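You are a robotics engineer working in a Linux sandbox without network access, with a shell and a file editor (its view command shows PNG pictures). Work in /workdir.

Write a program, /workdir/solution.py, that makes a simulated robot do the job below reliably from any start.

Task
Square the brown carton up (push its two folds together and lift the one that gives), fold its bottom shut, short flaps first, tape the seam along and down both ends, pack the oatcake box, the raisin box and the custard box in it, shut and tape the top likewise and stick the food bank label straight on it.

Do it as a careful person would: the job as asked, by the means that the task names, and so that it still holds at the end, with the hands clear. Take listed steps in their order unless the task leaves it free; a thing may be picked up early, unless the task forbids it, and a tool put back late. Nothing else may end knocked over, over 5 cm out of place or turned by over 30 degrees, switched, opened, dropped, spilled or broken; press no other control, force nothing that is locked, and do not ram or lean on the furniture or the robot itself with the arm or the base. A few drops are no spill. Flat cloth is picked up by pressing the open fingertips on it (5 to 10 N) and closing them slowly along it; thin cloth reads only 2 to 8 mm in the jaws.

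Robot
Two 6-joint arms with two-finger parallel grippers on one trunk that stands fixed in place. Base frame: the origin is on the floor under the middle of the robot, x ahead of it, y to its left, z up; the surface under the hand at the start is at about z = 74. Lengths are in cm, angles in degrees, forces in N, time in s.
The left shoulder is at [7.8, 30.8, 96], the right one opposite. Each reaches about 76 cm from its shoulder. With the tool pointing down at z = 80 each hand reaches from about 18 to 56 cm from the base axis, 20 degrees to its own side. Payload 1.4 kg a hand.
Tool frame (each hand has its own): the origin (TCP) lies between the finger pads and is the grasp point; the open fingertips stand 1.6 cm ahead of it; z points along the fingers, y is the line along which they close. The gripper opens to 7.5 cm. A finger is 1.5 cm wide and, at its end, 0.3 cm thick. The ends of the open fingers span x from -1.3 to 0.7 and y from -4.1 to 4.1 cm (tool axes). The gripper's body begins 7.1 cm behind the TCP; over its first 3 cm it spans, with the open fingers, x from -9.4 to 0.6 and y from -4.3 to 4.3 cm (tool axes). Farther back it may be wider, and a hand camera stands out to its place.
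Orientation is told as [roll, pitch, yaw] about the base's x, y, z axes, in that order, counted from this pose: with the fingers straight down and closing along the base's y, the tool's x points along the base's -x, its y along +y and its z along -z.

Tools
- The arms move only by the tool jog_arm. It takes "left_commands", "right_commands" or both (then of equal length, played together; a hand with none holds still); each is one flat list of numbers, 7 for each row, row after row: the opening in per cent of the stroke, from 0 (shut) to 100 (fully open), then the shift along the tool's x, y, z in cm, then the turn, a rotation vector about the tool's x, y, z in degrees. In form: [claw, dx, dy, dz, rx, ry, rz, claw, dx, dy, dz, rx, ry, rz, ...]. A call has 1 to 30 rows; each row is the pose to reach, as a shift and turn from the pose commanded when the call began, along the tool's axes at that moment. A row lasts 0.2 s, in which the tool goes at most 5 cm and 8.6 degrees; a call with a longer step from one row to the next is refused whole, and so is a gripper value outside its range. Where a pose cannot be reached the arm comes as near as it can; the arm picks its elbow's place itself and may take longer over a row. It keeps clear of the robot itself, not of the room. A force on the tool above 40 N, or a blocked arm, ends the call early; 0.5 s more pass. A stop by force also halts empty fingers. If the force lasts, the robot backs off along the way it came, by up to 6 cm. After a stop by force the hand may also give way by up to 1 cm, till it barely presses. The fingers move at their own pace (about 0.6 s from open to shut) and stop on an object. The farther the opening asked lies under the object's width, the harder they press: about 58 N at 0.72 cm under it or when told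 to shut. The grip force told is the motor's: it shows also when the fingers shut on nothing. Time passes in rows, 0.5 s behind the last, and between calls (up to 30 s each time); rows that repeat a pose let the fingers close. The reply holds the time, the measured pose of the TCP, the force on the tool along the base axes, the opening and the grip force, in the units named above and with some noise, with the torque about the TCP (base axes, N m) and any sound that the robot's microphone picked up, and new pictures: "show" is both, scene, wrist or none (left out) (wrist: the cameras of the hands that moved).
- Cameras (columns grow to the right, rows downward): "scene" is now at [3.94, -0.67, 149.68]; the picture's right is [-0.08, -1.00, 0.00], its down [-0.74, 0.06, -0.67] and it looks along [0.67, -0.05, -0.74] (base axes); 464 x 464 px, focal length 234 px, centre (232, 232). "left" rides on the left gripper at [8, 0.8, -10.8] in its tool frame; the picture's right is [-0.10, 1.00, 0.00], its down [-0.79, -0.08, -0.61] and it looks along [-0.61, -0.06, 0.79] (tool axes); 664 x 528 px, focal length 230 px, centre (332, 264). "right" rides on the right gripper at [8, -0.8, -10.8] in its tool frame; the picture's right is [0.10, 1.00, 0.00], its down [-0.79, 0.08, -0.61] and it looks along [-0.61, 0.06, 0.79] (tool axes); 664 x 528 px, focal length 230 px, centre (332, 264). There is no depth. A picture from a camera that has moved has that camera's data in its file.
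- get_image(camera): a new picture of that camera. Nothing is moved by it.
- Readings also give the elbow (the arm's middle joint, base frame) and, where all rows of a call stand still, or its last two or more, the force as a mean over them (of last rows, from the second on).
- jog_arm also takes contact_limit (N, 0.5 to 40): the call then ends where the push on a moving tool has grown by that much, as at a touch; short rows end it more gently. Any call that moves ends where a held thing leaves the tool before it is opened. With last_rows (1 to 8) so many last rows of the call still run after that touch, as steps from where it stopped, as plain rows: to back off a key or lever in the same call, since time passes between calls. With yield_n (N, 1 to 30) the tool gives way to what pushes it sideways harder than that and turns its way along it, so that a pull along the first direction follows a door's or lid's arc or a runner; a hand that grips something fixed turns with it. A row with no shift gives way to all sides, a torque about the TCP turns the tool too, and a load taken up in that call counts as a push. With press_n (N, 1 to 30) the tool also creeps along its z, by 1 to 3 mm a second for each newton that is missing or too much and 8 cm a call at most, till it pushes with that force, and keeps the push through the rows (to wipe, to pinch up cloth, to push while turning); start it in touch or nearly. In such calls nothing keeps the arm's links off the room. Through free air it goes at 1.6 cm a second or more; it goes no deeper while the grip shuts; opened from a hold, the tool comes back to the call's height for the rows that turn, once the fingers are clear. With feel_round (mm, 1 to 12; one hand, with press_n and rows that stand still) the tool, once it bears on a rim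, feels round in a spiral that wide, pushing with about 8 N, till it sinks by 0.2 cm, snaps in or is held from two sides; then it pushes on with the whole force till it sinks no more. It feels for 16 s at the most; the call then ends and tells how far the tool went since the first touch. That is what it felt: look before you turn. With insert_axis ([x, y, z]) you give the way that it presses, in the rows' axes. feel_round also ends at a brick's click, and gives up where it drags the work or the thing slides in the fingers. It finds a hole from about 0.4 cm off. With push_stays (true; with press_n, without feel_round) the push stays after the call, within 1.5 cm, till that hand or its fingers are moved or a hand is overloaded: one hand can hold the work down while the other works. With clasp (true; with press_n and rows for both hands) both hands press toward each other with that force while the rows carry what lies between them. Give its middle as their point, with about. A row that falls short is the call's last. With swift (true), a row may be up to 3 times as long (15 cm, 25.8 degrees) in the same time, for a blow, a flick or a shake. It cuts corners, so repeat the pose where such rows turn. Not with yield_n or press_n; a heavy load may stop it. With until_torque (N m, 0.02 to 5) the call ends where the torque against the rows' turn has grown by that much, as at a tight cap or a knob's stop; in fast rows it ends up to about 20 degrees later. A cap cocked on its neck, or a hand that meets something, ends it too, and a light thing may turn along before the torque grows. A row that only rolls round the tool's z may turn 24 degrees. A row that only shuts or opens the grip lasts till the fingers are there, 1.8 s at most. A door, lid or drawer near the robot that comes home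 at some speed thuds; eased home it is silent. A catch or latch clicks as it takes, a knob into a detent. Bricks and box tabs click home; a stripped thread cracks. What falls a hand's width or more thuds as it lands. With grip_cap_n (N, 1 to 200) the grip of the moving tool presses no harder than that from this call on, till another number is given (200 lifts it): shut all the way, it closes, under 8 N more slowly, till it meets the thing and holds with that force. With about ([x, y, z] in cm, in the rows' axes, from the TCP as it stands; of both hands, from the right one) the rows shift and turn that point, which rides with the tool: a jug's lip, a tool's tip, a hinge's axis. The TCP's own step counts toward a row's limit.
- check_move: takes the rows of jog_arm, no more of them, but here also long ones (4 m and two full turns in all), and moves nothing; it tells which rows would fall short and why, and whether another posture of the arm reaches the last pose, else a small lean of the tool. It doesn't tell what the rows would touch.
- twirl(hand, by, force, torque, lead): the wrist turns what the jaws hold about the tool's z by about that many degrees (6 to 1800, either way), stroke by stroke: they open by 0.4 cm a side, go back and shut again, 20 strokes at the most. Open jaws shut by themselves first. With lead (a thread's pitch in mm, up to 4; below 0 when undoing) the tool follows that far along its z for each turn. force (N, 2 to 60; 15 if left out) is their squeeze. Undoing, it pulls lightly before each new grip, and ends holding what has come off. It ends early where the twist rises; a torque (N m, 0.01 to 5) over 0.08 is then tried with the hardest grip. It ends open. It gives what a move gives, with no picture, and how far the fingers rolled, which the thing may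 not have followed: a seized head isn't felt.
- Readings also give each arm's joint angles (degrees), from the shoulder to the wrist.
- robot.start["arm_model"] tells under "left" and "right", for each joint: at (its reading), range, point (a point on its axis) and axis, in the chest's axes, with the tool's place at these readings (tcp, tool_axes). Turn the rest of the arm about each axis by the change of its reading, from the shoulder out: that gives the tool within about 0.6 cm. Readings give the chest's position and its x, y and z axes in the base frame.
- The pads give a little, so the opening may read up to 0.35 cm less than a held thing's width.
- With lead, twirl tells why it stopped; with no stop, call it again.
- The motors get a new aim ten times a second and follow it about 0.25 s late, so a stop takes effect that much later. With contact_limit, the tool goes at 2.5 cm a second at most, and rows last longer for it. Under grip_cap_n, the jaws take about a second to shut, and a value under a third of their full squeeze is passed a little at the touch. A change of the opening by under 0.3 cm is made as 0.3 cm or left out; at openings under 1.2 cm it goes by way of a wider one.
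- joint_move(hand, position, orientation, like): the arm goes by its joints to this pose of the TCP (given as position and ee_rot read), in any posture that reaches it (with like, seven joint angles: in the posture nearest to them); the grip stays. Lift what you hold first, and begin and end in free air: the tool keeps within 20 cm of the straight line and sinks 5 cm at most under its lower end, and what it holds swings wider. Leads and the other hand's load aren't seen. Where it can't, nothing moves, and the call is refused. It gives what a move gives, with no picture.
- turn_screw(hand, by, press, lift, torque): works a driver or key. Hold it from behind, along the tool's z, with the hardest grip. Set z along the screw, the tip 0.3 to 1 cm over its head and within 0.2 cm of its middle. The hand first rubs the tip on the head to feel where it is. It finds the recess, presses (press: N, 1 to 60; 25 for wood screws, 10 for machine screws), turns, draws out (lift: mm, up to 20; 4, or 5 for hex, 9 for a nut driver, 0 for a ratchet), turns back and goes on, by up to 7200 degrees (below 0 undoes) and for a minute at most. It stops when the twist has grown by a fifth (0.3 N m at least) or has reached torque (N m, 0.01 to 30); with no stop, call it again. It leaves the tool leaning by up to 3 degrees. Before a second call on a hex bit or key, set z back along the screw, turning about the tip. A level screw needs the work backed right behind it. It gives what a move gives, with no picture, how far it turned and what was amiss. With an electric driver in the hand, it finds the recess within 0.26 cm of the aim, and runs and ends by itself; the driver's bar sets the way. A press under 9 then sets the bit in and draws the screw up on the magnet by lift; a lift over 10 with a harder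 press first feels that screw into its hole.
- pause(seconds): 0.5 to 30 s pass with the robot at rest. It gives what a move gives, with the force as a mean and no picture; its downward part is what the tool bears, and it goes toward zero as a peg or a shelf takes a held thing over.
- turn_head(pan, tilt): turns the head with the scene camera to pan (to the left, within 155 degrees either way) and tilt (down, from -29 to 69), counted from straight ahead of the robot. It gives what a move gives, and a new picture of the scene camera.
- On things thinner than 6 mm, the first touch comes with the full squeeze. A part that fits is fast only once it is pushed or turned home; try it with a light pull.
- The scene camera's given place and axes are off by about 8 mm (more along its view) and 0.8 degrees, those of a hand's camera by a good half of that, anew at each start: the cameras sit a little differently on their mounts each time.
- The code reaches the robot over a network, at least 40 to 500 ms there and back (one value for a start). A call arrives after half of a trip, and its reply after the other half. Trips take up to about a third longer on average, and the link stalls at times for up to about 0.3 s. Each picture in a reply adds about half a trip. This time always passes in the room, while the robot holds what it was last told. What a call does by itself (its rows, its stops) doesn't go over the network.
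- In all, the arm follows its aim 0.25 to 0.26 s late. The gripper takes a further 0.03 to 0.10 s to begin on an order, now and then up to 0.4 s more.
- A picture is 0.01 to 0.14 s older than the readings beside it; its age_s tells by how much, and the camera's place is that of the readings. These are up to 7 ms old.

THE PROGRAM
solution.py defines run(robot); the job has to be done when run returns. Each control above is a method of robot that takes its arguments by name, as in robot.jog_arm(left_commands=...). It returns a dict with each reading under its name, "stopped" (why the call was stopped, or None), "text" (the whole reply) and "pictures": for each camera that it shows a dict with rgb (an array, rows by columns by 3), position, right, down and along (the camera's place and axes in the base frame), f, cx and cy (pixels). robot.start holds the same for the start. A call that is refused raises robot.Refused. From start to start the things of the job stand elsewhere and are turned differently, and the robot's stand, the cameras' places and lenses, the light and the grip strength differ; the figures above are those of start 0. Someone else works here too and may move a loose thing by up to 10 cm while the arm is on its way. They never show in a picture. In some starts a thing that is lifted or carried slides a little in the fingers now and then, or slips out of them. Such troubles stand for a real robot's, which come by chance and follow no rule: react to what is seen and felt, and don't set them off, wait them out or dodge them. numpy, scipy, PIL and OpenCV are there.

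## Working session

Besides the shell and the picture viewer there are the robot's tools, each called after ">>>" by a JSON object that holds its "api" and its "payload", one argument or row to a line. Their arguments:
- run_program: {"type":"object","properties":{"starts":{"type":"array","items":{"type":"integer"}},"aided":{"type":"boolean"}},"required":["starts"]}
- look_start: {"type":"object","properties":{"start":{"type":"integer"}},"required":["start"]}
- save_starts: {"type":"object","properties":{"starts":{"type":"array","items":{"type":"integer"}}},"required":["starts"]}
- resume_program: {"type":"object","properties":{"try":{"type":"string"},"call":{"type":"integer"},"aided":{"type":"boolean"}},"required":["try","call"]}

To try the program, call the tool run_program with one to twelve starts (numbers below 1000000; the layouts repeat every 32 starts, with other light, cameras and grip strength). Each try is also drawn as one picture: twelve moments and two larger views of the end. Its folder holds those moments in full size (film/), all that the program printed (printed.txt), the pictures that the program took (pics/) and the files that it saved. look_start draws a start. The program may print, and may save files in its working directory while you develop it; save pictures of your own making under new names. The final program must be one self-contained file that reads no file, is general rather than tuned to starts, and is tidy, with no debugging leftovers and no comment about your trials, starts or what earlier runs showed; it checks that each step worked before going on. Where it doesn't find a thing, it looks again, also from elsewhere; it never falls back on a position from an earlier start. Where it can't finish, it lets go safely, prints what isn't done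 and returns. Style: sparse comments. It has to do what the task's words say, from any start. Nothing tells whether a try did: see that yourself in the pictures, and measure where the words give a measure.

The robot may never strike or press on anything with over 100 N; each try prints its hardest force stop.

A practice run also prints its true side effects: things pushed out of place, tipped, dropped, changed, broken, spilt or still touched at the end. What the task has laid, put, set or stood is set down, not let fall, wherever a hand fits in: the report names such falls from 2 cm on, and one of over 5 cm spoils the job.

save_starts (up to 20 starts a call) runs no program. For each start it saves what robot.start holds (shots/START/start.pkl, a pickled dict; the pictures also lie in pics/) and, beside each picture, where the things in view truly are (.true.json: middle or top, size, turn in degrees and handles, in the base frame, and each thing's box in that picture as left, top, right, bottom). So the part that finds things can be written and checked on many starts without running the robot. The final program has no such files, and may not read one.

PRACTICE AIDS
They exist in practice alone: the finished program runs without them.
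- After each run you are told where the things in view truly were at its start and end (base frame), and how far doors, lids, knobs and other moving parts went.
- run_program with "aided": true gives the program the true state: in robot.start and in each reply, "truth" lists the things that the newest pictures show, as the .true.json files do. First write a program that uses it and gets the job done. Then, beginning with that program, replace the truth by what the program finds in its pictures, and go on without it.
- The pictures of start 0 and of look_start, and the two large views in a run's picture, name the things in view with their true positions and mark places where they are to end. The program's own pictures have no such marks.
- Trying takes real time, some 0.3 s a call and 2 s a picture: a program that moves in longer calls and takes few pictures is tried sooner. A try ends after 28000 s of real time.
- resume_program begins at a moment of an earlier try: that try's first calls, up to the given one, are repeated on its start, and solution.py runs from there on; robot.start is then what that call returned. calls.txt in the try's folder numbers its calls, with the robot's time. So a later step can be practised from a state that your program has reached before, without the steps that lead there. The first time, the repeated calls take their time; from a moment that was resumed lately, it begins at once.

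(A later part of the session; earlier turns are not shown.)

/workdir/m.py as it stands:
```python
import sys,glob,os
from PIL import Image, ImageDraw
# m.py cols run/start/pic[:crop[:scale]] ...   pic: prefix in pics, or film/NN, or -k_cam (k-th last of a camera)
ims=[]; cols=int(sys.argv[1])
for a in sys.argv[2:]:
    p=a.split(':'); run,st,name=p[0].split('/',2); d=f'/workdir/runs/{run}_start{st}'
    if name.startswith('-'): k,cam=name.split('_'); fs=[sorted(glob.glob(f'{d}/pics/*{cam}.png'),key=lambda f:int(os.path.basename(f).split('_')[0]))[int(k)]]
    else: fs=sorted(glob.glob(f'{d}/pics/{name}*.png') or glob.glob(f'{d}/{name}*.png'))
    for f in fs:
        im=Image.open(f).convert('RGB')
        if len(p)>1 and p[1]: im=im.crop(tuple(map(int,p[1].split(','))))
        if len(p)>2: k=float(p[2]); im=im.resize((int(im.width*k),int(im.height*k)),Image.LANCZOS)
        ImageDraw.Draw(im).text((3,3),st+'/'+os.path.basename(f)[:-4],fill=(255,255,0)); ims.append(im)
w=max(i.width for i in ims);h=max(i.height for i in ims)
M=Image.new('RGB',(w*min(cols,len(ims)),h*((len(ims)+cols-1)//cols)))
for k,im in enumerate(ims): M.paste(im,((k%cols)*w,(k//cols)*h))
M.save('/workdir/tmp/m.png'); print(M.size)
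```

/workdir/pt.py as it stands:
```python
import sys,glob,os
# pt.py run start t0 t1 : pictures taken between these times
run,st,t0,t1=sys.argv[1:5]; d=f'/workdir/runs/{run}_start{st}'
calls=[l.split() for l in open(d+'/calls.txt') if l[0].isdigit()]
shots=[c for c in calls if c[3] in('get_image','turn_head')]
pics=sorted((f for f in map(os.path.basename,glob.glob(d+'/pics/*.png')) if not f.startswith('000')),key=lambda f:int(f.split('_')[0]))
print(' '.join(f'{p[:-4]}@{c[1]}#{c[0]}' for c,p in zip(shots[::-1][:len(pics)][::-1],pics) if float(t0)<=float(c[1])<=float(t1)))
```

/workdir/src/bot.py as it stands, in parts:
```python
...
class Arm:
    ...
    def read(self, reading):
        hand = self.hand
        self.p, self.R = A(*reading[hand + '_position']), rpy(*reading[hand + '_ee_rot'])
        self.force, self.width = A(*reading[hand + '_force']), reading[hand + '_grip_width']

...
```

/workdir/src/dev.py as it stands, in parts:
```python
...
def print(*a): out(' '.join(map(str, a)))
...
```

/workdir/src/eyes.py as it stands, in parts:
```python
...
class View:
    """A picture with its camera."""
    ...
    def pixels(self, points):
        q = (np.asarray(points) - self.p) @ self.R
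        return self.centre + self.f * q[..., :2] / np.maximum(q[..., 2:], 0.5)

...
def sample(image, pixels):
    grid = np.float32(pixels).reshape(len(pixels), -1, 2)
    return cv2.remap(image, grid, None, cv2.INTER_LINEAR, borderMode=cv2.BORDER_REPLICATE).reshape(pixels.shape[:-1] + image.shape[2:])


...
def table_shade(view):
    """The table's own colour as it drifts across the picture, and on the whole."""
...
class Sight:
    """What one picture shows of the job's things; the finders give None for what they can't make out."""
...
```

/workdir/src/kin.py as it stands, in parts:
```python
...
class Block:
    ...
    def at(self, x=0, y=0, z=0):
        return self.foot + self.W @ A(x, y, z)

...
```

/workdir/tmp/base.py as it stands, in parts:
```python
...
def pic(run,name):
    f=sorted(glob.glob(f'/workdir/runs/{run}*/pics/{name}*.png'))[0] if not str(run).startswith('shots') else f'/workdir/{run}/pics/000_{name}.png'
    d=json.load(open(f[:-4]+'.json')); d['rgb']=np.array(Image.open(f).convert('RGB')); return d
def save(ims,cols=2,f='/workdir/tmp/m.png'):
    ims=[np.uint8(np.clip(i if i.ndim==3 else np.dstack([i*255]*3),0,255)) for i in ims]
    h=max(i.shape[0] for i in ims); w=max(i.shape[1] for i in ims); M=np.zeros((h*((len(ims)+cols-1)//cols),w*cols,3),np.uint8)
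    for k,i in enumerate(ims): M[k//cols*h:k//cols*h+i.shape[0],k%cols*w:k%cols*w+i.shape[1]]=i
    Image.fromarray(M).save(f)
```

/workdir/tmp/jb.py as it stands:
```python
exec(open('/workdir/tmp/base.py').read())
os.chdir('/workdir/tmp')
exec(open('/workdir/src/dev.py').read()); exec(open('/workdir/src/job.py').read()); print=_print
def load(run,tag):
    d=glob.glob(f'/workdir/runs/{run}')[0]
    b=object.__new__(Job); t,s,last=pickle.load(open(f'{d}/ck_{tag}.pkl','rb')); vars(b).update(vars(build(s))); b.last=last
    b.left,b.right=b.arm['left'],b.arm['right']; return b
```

View /workdir/tmp/m.png

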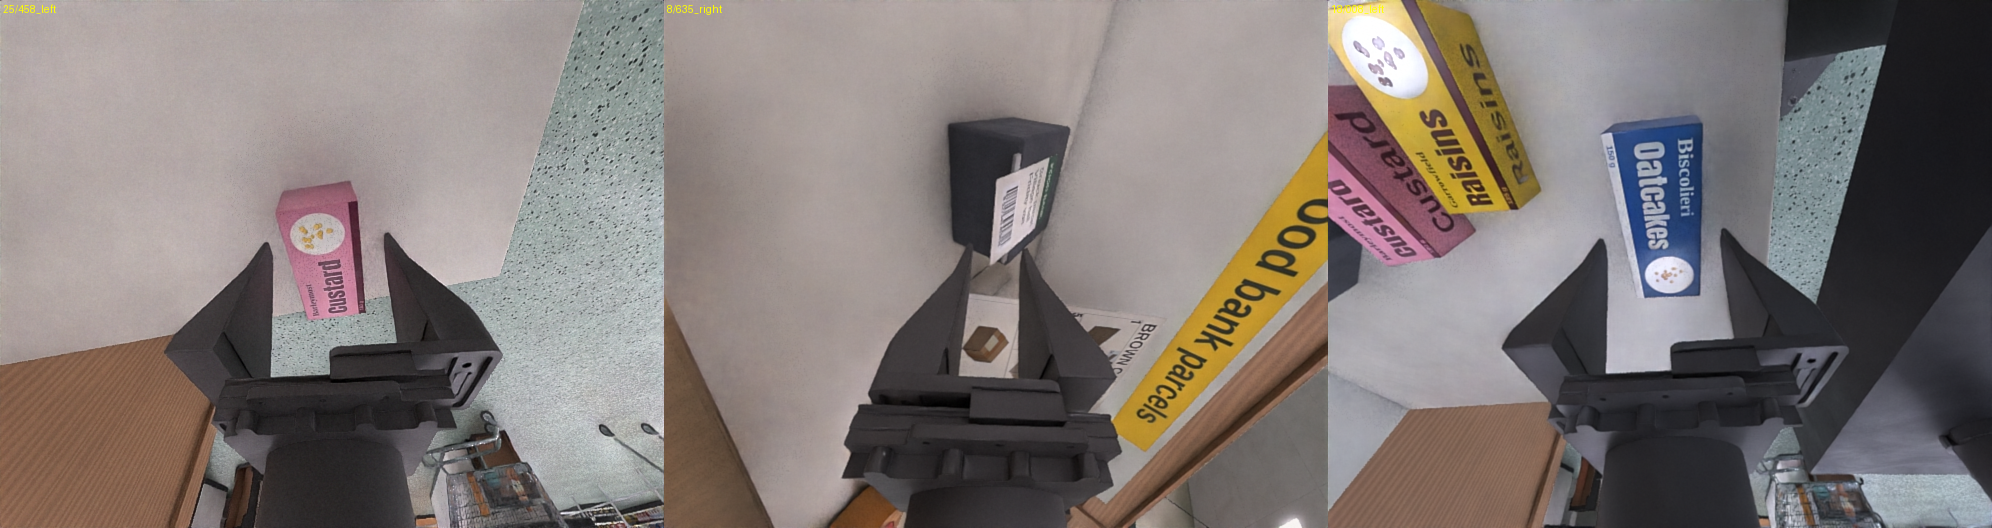

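```bash
cd /workdir && awk '/== tape3/,/== tape4/' runs/108_start21/full.txt | grep -vE "survey|rip|unmoved|gunup|gundown" | cut -c1-120 | sed -E 's/Le\[[^]]*\]//' ; cat > tmp/a.py <<'E'
exec(open('/workdir/tmp/jb.py').read())
b=load('108_start25','pack2')
v=View(pic('108_start25','458_left'),b.mount['left']); s=Sight(v,b.white['left']); print(b.white['left'], table_shade(v)[1])
box=b.things['custard box']
ring=np.array([box.at(x,y) for x in np.arange(-9,9.1,1) for y in (-7,-5.5,5.5,7)])
w=np.median(sample(v.rgb,v.pixels(ring)),0); print(w)
s2=Sight(v,table_shade(v)[0])
save([s.mask['custard box'],s2.mask['custard box'],Sight(v,w).mask['custard box']],3)
E
python3 tmp/a.py
```

```text
== tape3 1094.8
[carton t1095] [41.2 -1.9] 4.10 h10.9 a4 fit0.99 
[clasp t1108] -0.29  Re[0. -0. -0.] lw=88 rtf=94
[swung t1113]  Re[-0.2 -0.2 0. ] lw=88 rtf=94
[carton t1120] [43.3 0.7] 43.10 h10.9 a43 fit0.99 
[clasp t1132] 0.00  Re[-0.3 -0.3 0.1] rtf=94
[swung t1137]  Re[-0.2 -0.  0.7] rtf=94
[carton t1144] [42.4 -0.4] -50.60 h10.9 a-51 fit0.99 
[clasp t1156] -0.04  Re[-0.2 -0.1 0. ] lw=87 rtf=94
[swung t1161]  Re[-0.2 0.8 0.4] lw=87 rtf=93
[carton t1168] [39.5 -0.7] 1.90 h10.9 a2 fit0.99 
[carton t1188] [42.6 -0.4] 3.00 h10.9 a3 fit1.00 
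[held t1199]  lw=87 rtf=93
[gun t1212] 2.18  Re[0.1 -0.5 0.1] lw=87 rtf=93
[roller t1225] [-2.2 -1.5 0. ]  Re[0.4 0. 0.4] lw=87 rtf=93
[roll t1228] -14.70 -5.60 0 0 [0. -14.6 -5.4]  Re[0.3 0.1 0.2] lw=87 rtf=93
[roll t1232] -10.90 -5.60 0 0 [-0. -12.3 -5.6]  Re[0.3 -1.4 -0. ] lw=87 rtf=93
[roll t1233] -12.30 -5.60 6.50 0 [0.3 -11.4 -5.3]  Re[0.5 0.9 0.3] lw=87 rtf=93
[roll t1235] -12.30 -0.30 6.50 0 [0.3 -11.4 -0.3]  Re[0.5 0.9 -0. ] lw=87 rtf=93
[roll t1236] -12.30 0.50 2.50 0 [0.2 -11.8  0.7]  Re[0.4 0.6 0.2] lw=87 rtf=93
[roll t1237] -12.30 1.10 2.50 0 [0.5 -11.6  1.4]  Re[0.7 0.8 0.3] lw=87 rtf=93
[roll t1238] -12.30 1.70 2.50 0 [0.9 -9.5 2.6]  Re[0.9 2.9 0.9] lw=87 rtf=93
[roll t1240] -9.50 2.30 0 -2 [-0.1 -9.  2.3]  Re[0.1 0.5 0. ] lw=87 rtf=93
[roll t1241] -9.90 2.20 0 -7.50 [-0.2 -9.4 2.2]  Re[0.  0.5 -0. ] lw=87 rtf=93
[roll t1242] -9.90 2.10 0 -7.50 [-0.1 -9.4 2.2]  Re[0.1 0.5 0.1] lw=87 rtf=93
[roll t1247] 2.10 2.40 0.90 -7.50 [-0.4 2.3 2.2]  Re[0.  0.2 -0.2] lw=87 rtf=93
  ! t1251 heard: snap
[carton t1280] [42.6 -0.5] 3.00 h10.9 a3 fit1.00 
[taped t1280] 1.00 1.80 
tape_end: the tape does not cover the seam and the end
[carton t1280] [42.6 -0.5] 3.40 h10.9 a3 fit1.00 
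[held t1291]  lw=87 rtf=93
[gun t1303] 2.18  Re[0.1 0. 0.5] lw=87 rtf=93
[roller t1316] [-1.7 -1.7 0. ]  Re[0. -0.1 0.1] lw=87 rtf=93
[roll t1319] -14.70 -5.60 0 0 [-0.5 -14.5 -5.3]  Re[-0.1 0.2 0.3] lw=87 rtf=93
[roll t1324] -10.90 -5.60 0 0 [-0.4 -12.3 -5.8]  Re[0.1 -1.4 -0.2] lw=87 rtf=93
[roll t1326] -12.30 -5.60 6.50 0 [-0.1 -11.6 -5.6]  Re[0.3 0.8 -0. ] lw=87 rtf=93
[roll t1328] -12.30 -0.00 6.50 0 [-0.2 -11.6 -0.2]  Re[0.1 0.7 -0.2] lw=87 rtf=93
[roll t1329] -12.30 0.80 2.50 0 [0.8 -10.6  1.7]  Re[1.1 1.8 1. ] lw=87 rtf=93
[roll t1330] -12.30 1.40 2.50 0 [0.7 -9.4 2.2]  Re[1. 3. 0.8] lw=87 rtf=93
[roll t1332] -9.50 1.90 0 -2 [-0.4 -9.1 1.8]  Re[-0.1 0.4 -0. ] lw=87 rtf=93
[roll t1333] -9.90 1.70 0 -7.50 [-0.3 -9.4 1.7]  Re[0.1 0.5 -0. ] lw=87 rtf=93
[roll t1334] -9.90 1.60 0 -7.50 [-0.2 -9.5 1.7]  Re[0.1 0.5 0. ] lw=87 rtf=93
[roll t1338] 2.10 1.90 0.90 -7.50 [0. 2.4 1.6]  Re[0.1 0.3 -0.2] lw=87 rtf=93
  ! t1342 heard: snap
[carton t1373] [42.6 -0.5] 3.00 h10.9 a3 fit1.00 
[taped t1373] 1.00 6.20 
== tape4 1372.8
[187.7 176.7 174.3] [176.2 166.2 164.2]
[168.5 157.4 157.2]
```

View /workdir/tmp/m.png

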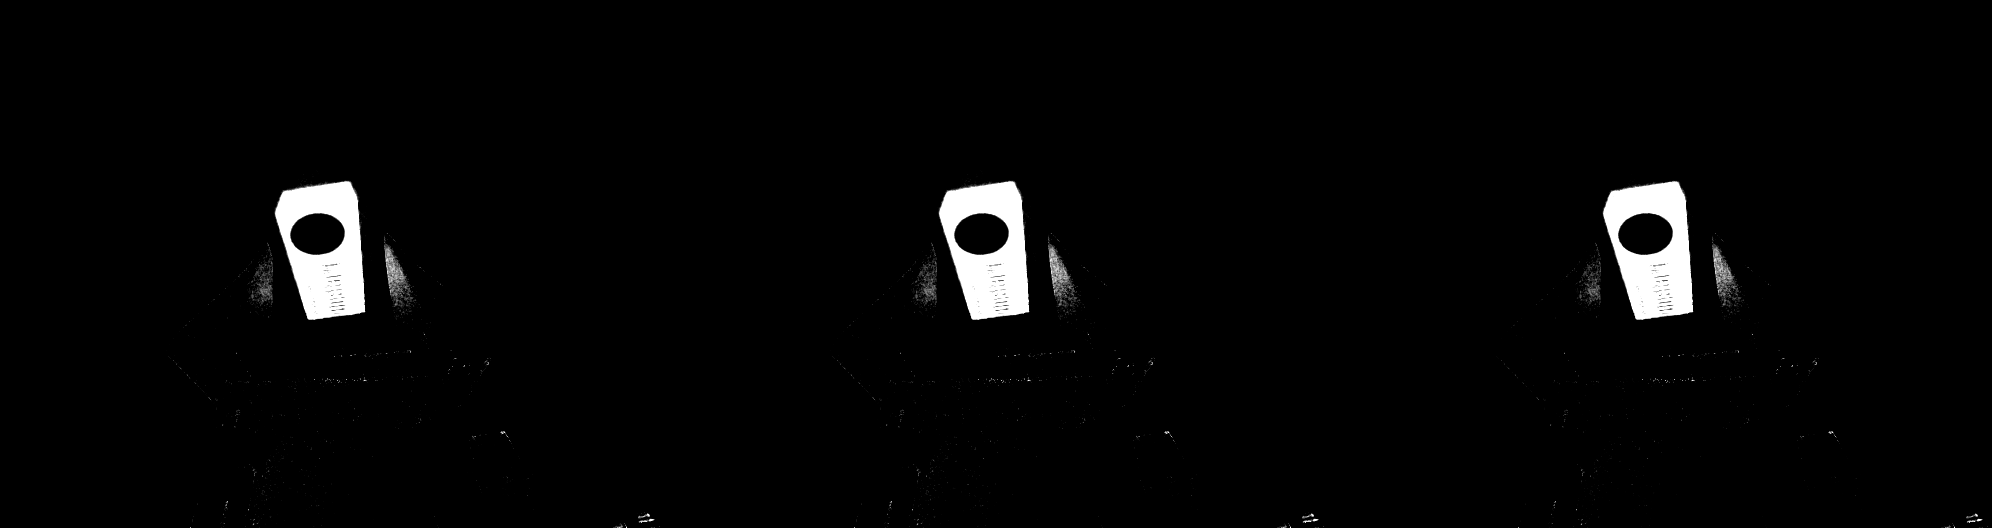

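```bash
cd /workdir && python3 pt.py 108 21 1270 1281; python3 pt.py 108 21 1360 1374; P=$(python3 pt.py 108 21 1270 1281 | grep -oE "[0-9]+_right" | tail -1); Q=$(python3 pt.py 108 21 1360 1374 | grep -oE "[0-9]+_right" | tail -1); python3 m.py 3 108/21/$P 108/21/$Q 108/21/-2_scene:150,130,330,273:3.69
```

```text
704_right@1274.8#671 706_scene@1280.2#673 707_scene@1280.8#674
751_right@1367.7#718 753_scene@1373.1#720 754_scene@1373.7#721
(1992, 528)
```

View /workdir/tmp/m.png

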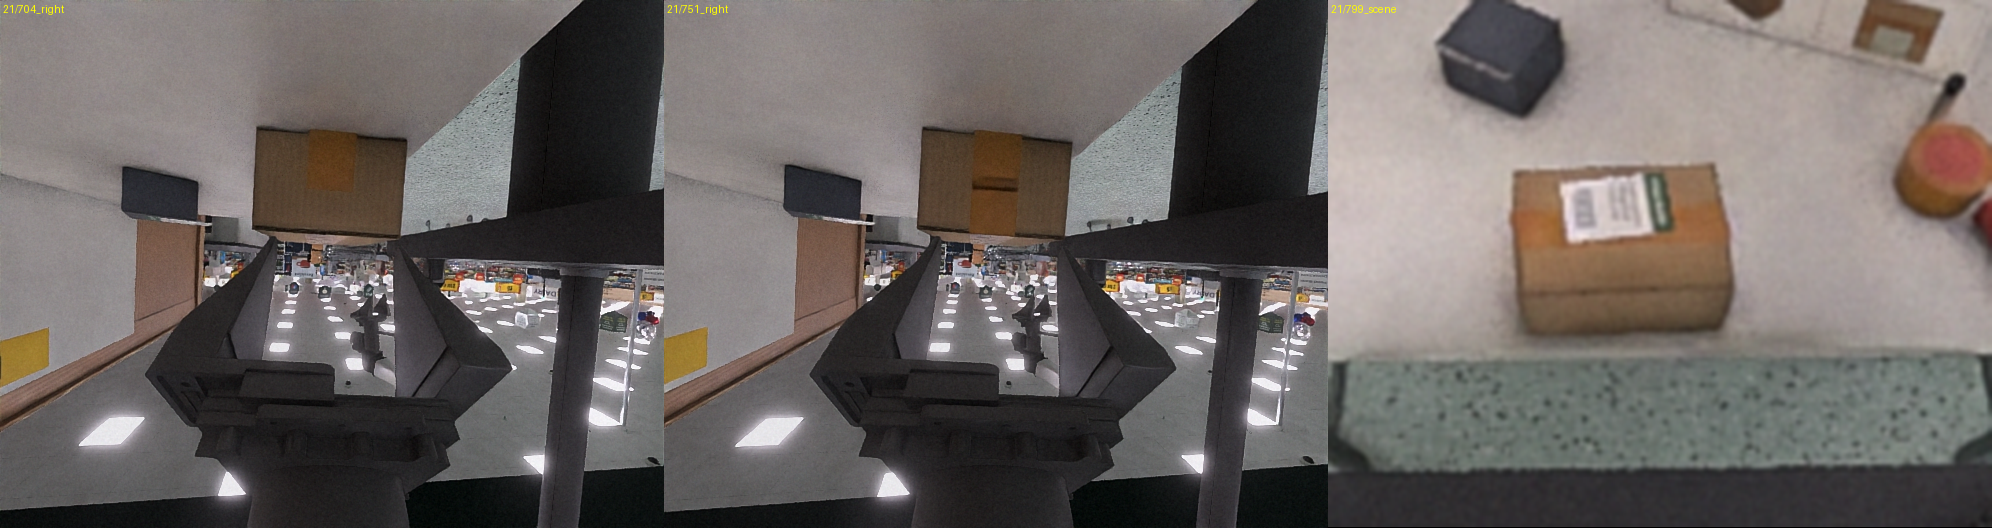

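```bash
cd /workdir && cat src/kin.py src/bot.py
```

```text
import re
from itertools import combinations, permutations, product

import cv2
import numpy as np
from scipy.optimize import least_squares
from scipy.spatial.transform import Rotation as Rot

X, Y, Z = np.eye(3)
DOWN = np.diag([-1.0, 1.0, -1.0])


def A(*v):
    return np.array(v, float)


def norm(v):
    return float(np.linalg.norm(v))


def unit(v):
    return np.asarray(v, float) / norm(v)


def sin(a):
    return np.sin(np.radians(a))


def cos(a):
    return np.cos(np.radians(a))


def wrap(a, period=360):
    return (a + period / 2) % period - period / 2


def heading(v):
    return float(np.degrees(np.arctan2(v[1], v[0])))


def rotv(v):
    return cv2.Rodrigues(np.radians(np.asarray(v, float)))[0]


def logr(R):
    return Rot.from_matrix(R).as_rotvec(degrees=True)


def rpy(r, p, y):
    return rotv(Z * y) @ rotv(Y * p) @ rotv(X * r) @ DOWN


def to_rpy(R):
    return Rot.from_matrix(R @ DOWN).as_euler('xyz', degrees=True)


def frame(z, x):
    z = unit(z)
    x = unit(x - z * np.dot(x, z))
    return np.column_stack([x, np.cross(z, x), z])


def lean(way, tilt, roll=0):
    """Fingers tilted from straight down toward a heading, then rolled."""
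    return rotv(Z * way) @ rotv(-Y * tilt) @ rotv(Z * roll) @ DOWN


# ---------------------------------------------------------------- arm model

SIDE = {'left': 1, 'right': -1}
UPPER, FORE, BEND, WRIST, HAND, CRANK = 26.4, 25.22, 13.76, 7.4, 16.55, 4.45
LIMITS = np.array([[-148, 173], [-88, 118], [28, 175], [-88, 88], [2, 178], [-118, 118]], float)
STIFFNESS = A(80, 80, 80, 10, 10, 10)
FRICTION = A(0.33, 0.52, 0.55, 0.6, 0.52, 0.35)


def ik(hand, p, R):
    """Joint angles for a TCP pose, and their least distance from a limit."""
    s, z = SIDE[hand], R[:, 2]
    w = p - CRANK * R[:, 0] - HAND * z - A(6, 30 * s, 96)
    az = np.arctan2(w[1], w[0])
    e, n = A(np.cos(az), np.sin(az), 0), A(-np.sin(az), np.cos(az), 0)
    side = np.arcsin(np.clip(z @ n, -1, 1))
    pitch = (np.arctan2(z @ e, z[2]) + 0.5) % (2 * np.pi) - 0.5
    r = np.hypot(w[0], w[1]) - 2 - WRIST * np.sin(pitch)
    v = w[2] - WRIST * np.cos(pitch)
    elbow = np.arccos(np.clip((r * r + v * v - UPPER ** 2 - FORE ** 2) / (2 * UPPER * FORE), -1, 1))
    shoulder = np.arctan2(r, v) - np.arctan2(FORE * np.sin(elbow), UPPER + FORE * np.cos(elbow))
    x0 = np.cos(pitch) * e - np.sin(pitch) * Z
    roll = np.arctan2(R[:, 0] @ np.cross(z, x0), R[:, 0] @ x0)
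    q = np.degrees([-s * az, shoulder, elbow, pitch - shoulder - elbow, s * side, -s * roll])
    q += [0, 0, BEND, -BEND, 90, 0]
    return q, min(*(q - LIMITS[:, 0]), *(LIMITS[:, 1] - q), 3 * (UPPER + FORE - 0.4 - np.hypot(r, v)))


def chain(hand, q):
    """TCP pose, and a point and the axis of each joint."""
    s = SIDE[hand]
    e, n = A(cos(q[0]), -s * sin(q[0]), 0), A(s * sin(q[0]), cos(q[0]), 0)
    pitch, side, roll = q[1] + q[2] + q[3], s * (q[4] - 90), -s * q[5]
    p0 = A(6, 30 * s, 96)
    p1 = p0 + 2 * e
    p2 = p1 + UPPER * (sin(q[1]) * e + cos(q[1]) * Z)
    p3 = p2 + FORE * (sin(q[1] + q[2] - BEND) * e + cos(q[1] + q[2] - BEND) * Z)
    d = sin(pitch) * e + cos(pitch) * Z
    p4 = p3 + WRIST * d
    z, x0 = cos(side) * d + sin(side) * n, cos(pitch) * e - sin(pitch) * Z
    x = cos(roll) * x0 + sin(roll) * np.cross(z, x0)
    R = np.column_stack([x, np.cross(z, x), z])
    return p4 + CRANK * x + HAND * z, R, np.array([p0, p1, p2, p3, p4, p4]), np.array([-s * Z, n, n, n, -s * x0, -s * z])


def fk(hand, q):
    return chain(hand, q)[:2]


def give(hand, q, point, force):
    """Degrees by which the joints must be aimed further to exert a force at a point."""
    points, axes = chain(hand, q)[2:]
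    return np.degrees(np.cross(axes, point - points) @ force / 100 / STIFFNESS)



# ---------------------------------------------------------------- arm shape

PLATE = A(16, 87)
FINGER = np.array([[-0.3, 0.1, 1.0, 0.6], [-0.6, 0.3, -0.6, 0.9], [-0.6, 0.6, -2.6, 1.2], [-2.6, 0.6, -2.6, 1.1],
                   [-1, 1, -5, 1.7], [-4.2, 1, -5, 1.7]])
PALM = np.array([[x, y, -7.4, 1.6] for x in (-0.9, -4.4, -7.9) for y in (-2.8, 0, 2.8)]
                + [[-4.4, 0, -11.5, 3], [-4.4, 0, -16.5, 3.2], [1.5, 0, -12.2, 0.9], [5, 0, -12, 0.9], [8.5, 0, -11.6, 1.9]])


def balls(hand, q, width=0):
    """The hand and forearm as spheres (x, y, z, radius); the fingers come first."""
    p, R, joints, axes = chain(hand, q)
    finger = FINGER + [0, width / 2, 0, 0]
    tool = np.vstack([finger, finger * [1, -1, 1, 1], PALM])
    arm = [[*(joints[4] + SIDE[hand] * axes[4] * 6.5), 3.8], [*joints[3], 3.8]]
    arm += [[*(joints[2] + (joints[3] - joints[2]) * t), 3.5] for t in (0, 0.3, 0.55, 0.8)]
    return np.vstack([np.column_stack([p + tool[:, :3] @ R.T, tool[:, 3]]), arm])


def off_plate(s):
    d = s[:, [0, 2]] - PLATE
    return (np.linalg.norm(np.maximum(d, 0), axis=1) + np.minimum(d.max(1), 0) - s[:, 3]).min()


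def apart(a, b):
    return (np.linalg.norm(a[:, None, :3] - b[None, :, :3], axis=2) - a[:, None, 3] - b[None, :, 3]).min()


class Block:
    """An upright cuboid: the middle of its underside, its turn and its size."""

    def __init__(self, foot, yaw, size):
        self.foot, self.yaw, self.size, self.W = A(*foot), yaw, A(*size), rotv(Z * yaw)

    def at(self, x=0, y=0, z=0):
        return self.foot + self.W @ A(x, y, z)

    def corners(self):
        return np.array([self.at(*(self.size * (x, y, z))) for z in (0, 1)
                         for x, y in ((0.5, 0.5), (0.5, -0.5), (-0.5, -0.5), (-0.5, 0.5))])

    def rim(self):
        """Points round the lower edge, as spheres of no size."""
        c = self.corners()[:4] + Z
        points = np.vstack([np.linspace(a, b, int(norm(b - a) / 2) + 2) for a, b in zip(c, np.roll(c, 1, 0))])
        return np.column_stack([points, np.zeros(len(points))])

    def gap(self, s):
        d = np.abs((s[:, :3] - self.at(z=self.size[2] / 2)) @ self.W) - self.size / 2
        return (np.linalg.norm(np.maximum(d, 0), axis=1) + np.minimum(d.max(1), 0) - s[:, 3]).min()

# ---------------------------------------------------------------- motion

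HANDS = ('left', 'right')
TCP, TIP = A(0, 0, 0), A(-0.1, 0, 1.6)
CLEAR = 3.0


class Trouble(Exception):
    pass


class Aim:
    """Where the tool point `at` is to be, the tool's axes, the force it exerts and the grip."""

    def __init__(self, p, R, at=TIP, f=(0, 0, 0), grip=None):
        self.p, self.R, self.at, self.f, self.grip = A(*p), R, A(*at), A(*f), grip

    def point(self, at):
        return self.p + self.R @ (at - self.at)

    def but(self, by=(0, 0, 0), **changes):
        aim = Aim(**{**vars(self), **changes})
        aim.p = aim.p + A(*by)
        return aim

    def joints(self, hand):
        return ik(hand, self.point(TCP), self.R)


REST = {hand: Aim((17, 47 * s, 101), lean(55 * s, 8), TCP) for hand, s in SIDE.items()}


class Arm:
    def __init__(self, hand, reading):
        self.hand, self.load, self.held, self.loose, self.way_out = hand, None, None, False, []
        self.grip = 100 if reading[hand + '_grip_width'] > 7 else 0
        self.read(reading)
        self.settle()

    def read(self, reading):
        hand = self.hand
        self.p, self.R = A(*reading[hand + '_position']), rpy(*reading[hand + '_ee_rot'])
        self.force, self.width = A(*reading[hand + '_force']), reading[hand + '_grip_width']

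    def settle(self):
        self.sent = self.p, self.R
        self.aim = Aim(self.p, self.R, TCP, grip=self.grip)
        self.q, self.play, self.trim = self.aim.joints(self.hand)[0], np.zeros(6), np.zeros(6)

    def point(self, at=None):
        return self.p + self.R @ (self.aim.at if at is None else at)

    def command(self, aim):
        """The pose to ask for, so that the soft joints come to rest at the aim."""
        q = aim.joints(self.hand)[0]
        self.play = np.clip(self.play + (q - self.q) / 0.12, -1, 1)
        self.trim = self.trim * np.exp(-norm(q - self.q) / 40)
        self.q, self.aim, self.grip = q, aim, aim.grip
        ask = q + self.play * FRICTION + self.trim + give(self.hand, q, aim.p, aim.f)
        if self.load:
            ask += give(self.hand, q, aim.point(self.load[1]), self.load[0] * Z)
        return fk(self.hand, np.clip(ask, LIMITS[:, 0] + 0.7, LIMITS[:, 1] - 0.7))


def between(hand, a, b, t, swing):
    f = a.f + (b.f - a.f) * t
    if swing:
        qa, qb = a.joints(hand)[0], b.joints(hand)[0]
        p, R = fk(hand, qa + (qb - qa) * t)
        return Aim(p + R @ b.at, R, b.at, f, b.grip)
    start = a.point(b.at)
    return Aim(start + (b.p - start) * t, a.R @ rotv(logr(a.R.T @ b.R) * t), b.at, f, b.grip)


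def span(a, b, step, turn):
    return max(norm(b[0] - a[0]) / step, norm(logr(a[1].T @ b[1])) / turn)


class Body:
    def __init__(self, robot):
        self.robot, self.last = robot, robot.start
        self.arm = {hand: Arm(hand, robot.start) for hand in HANDS}
        self.left, self.right = self.arm['left'], self.arm['right']

    def blocks(self):
        return [Block((60, 0, 64), 0, (90, 200, 10))]

    def take(self, reply):
        self.last = reply
        for arm in self.arm.values():
            arm.read(reply)
        return reply

    def move(self, left=None, right=None, step=4.0, turn=7.5, hold=0, swing=False, **options):
        """Runs the hands through their aims together; False if the robot stopped short."""
        ways = {h: list(w) if isinstance(w, (list, tuple)) else [w]
                for h, w in zip(HANDS, (left, right)) if w is not None}
        rows = {h: [] for h in ways}
        for k in range(max(map(len, ways.values()))):
            legs, count = {}, 1
            for h, way in ways.items():
                a, b = self.arm[h].aim, way[min(k, len(way) - 1)]
                b = b.but(grip=a.grip) if b.grip is None else b
                poses = [between(h, a, b, t, swing) for t in np.linspace(0, 1, 5 if swing else 2)]
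                poses = [(m.point(TCP), m.R) for m in poses]
                length = sum(span(p, q, step, turn) for p, q in zip(poses, poses[1:]))
                legs[h], count = (a, b), max(count, int(np.ceil(max(length, norm(b.f - a.f) / 2.5))))
            for i in range(1, count + 1):
                for h, (a, b) in legs.items():
                    rows[h].append((*self.arm[h].command(between(h, a, b, i / count, swing)), b.grip))
        return self.play({h: r + r[-1:] * hold for h, r in rows.items()}, **options)

    def play(self, rows, **options):
        queue, at = [], {h: self.arm[h].sent for h in rows}
        for row in zip(*rows.values()):
            row = dict(zip(rows, row))
            count = int(max(span(at[h], row[h], 4.9, 8.4) for h in row)) + 1
            for t in np.arange(1, count + 1) / count:
                queue.append({h: (at[h][0] + (p - at[h][0]) * t, at[h][1] @ rotv(logr(at[h][1].T @ R) * t), grip)
                              for h, (p, R, grip) in row.items()})
            at = row
        for i in range(0, len(queue), 30):
            part, commands = queue[i:i + 30], {}
            for h in rows:
                p, R = self.arm[h].sent
                commands[h + '_commands'] = [float(v) for row in part for v in
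                                             (row[h][2], *(R.T @ (row[h][0] - p)), *logr(R.T @ row[h][1]))]
                self.arm[h].sent = part[-1][h][:2]
            try:
                reply = self.take(self.robot.jog_arm(**commands, **options))
            except self.robot.Refused:
                reply = {'stopped': 'refused', 'text': ''}
            lost = re.search(r'row (\d+) \((\w+) hand\): the held thing left', reply['text'])
            if lost and self.arm[lost[2]].loose:
                return self.play_on(queue[i + int(lost[1]) - 1:], **options)
            short = re.findall(r'short by ([\d.]+) cm and ([\d.]+) degrees', reply['text'])
            if reply['stopped'] or any(float(cm) > 1 or float(degrees) > 5 for cm, degrees in short):
                for h in HANDS if reply['stopped'] else rows:
                    self.arm[h].settle()
                return False
        return True

    def play_on(self, queue, **options):
        """The jaws can't tell whether they hold paper or loose card, so such a stop means nothing."""
        rows = {h: [row.get(h, (*arm.sent, arm.grip)) for row in queue] for h, arm in self.arm.items()}
        for arm in self.arm.values():
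            arm.sent = arm.p, arm.R
        return self.play(rows, **options)

    def steady(self, *hands, within=0.15, tries=3):
        """Trims the joints of hands in free air until the readings meet the aims."""
        for _ in range(tries):
            rows = {}
            for h in hands:
                arm = self.arm[h]
                if norm(arm.point(arm.aim.at) - arm.aim.p) > within:
                    error = arm.q - ik(h, arm.p, arm.R)[0]
                    off = np.abs(error) > 0.1
                    arm.trim = arm.trim + np.where(off & (arm.play * error > 0), np.clip(error, -3, 3), 0)
                    arm.play = np.where(off, np.sign(error), arm.play)
                    rows[h] = [(*arm.command(arm.aim), arm.grip)]
            if not rows or not self.play(rows):
                break

    def shape(self, hand, q):
        arm = self.arm[hand]
        s = balls(hand, q, arm.grip * 0.075)
        if arm.held is None:
            return s
        p, R = fk(hand, q)
        return np.vstack([s, np.column_stack([p + arm.held[:, :3] @ R.T, arm.held[:, 3]])])

    def leeway(self, q, hands):
        s = {h: self.shape(h, q[h]) for h in HANDS}
        moving = np.vstack([s[h] for h in hands])
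        return min(apart(*s.values()) - 1, off_plate(moving) + 1, *(b.gap(moving) for b in self.blocks()))

    def routes(self, start, goal):
        def raised(q, by, hands):
            return {h: q[h] + A(0, -by, 0, 0, 0, 0) * (h in hands) for h in HANDS}

        both = [h for h in HANDS if goal[h] is not start[h]]
        rest = {h: REST[h].joints(h)[0] if h in both else start[h] for h in HANDS}
        stops = [[]] + [[{**start, h: goal[h]}] for h in both if len(both) == 2] + [[rest], [rest, {**goal, 'left': rest['left']}]]
        for middle in stops:
            for up, down in ((0, 0), (0, 10), (10, 0), (10, 10), (10, 22), (22, 10), (22, 22), (35, 35)):
                way = [start, *middle, goal]
                path = [start]
                for a, b in zip(way, way[1:]):
                    hands = [h for h in HANDS if a[h] is not b[h]]
                    path += [raised(a, up, hands)] * (up > 0) + [raised(b, down, hands)] * (down > 0) + [b]
                yield path

    def travel(self, left=None, right=None, **options):
        """Swings the hands to their aims on a way that keeps clear of everything known."""
        aims = {h: aim for h, aim in zip(HANDS, (left, right)) if aim is not None}
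        for h, aim in aims.items():
            self.arm[h].grip = max(self.arm[h].grip, aim.grip or 0)
        start = {h: self.arm[h].q for h in HANDS}
        goal = {**start, **{h: aim.joints(h)[0] for h, aim in aims.items()}}
        ends = [(q, min(self.leeway(q, aims), CLEAR) - 0.4) for q in (start, goal)]
        best = -np.inf, None
        for path in self.routes(start, goal):
            worst = 0
            for a, b in zip(path, path[1:]):
                count = int(max(np.abs(a[h] - b[h]).max() for h in aims) / 4) + 2
                for t in np.arange(1, count + 1) / count:
                    q = {h: a[h] + (b[h] - a[h]) * t for h in HANDS}
                    need = min(CLEAR, *(gap + 0.04 * max(norm(q[h] - end[h]) for h in aims) for end, gap in ends))
                    worst = min(worst, self.leeway(q, aims) - need)
                    if worst < best[0]:
                        break
            if worst > best[0]:
                best = worst, path
            if worst == 0:
                break
        if best[0] < -2:
            raise Trouble('no free way for the arms')
        ways = {h: [Aim(*fk(h, q[h]), TCP, grip=aim.grip) for q in best[1][1:-1]] + [aim] for h, aim in aims.items()}
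        if not self.move(**ways, swing=True, **options):
            raise Trouble('an arm was stopped on its way')

    def rest(self, *hands):
        away = [h for h in hands or HANDS if norm(self.arm[h].q - REST[h].joints(h)[0]) > 1]
        if away:
            self.travel(**{h: REST[h] for h in away})
        for h in away:
            self.align(self.arm[h])

    def align(self, arm):
        """Gives the robot a whole pose again if the rows, which are relative, have drifted off it."""
        if span(arm.sent, (arm.p, arm.R), 1.2, 2.5) > 1:
            note(self, 'align', arm.hand, arm.sent[0] - arm.p, logr(arm.sent[1].T @ arm.R))
            try:
                self.take(self.robot.joint_move(hand=arm.hand, position=arm.sent[0].tolist(), orientation=to_rpy(arm.sent[1]).tolist(),
                                                like=np.insert(arm.q, 2, 0).tolist()))
            except self.robot.Refused:
                arm.settle()
            note(self, 'align', arm.hand, arm.sent[0] - arm.p, logr(arm.sent[1].T @ arm.R))
```

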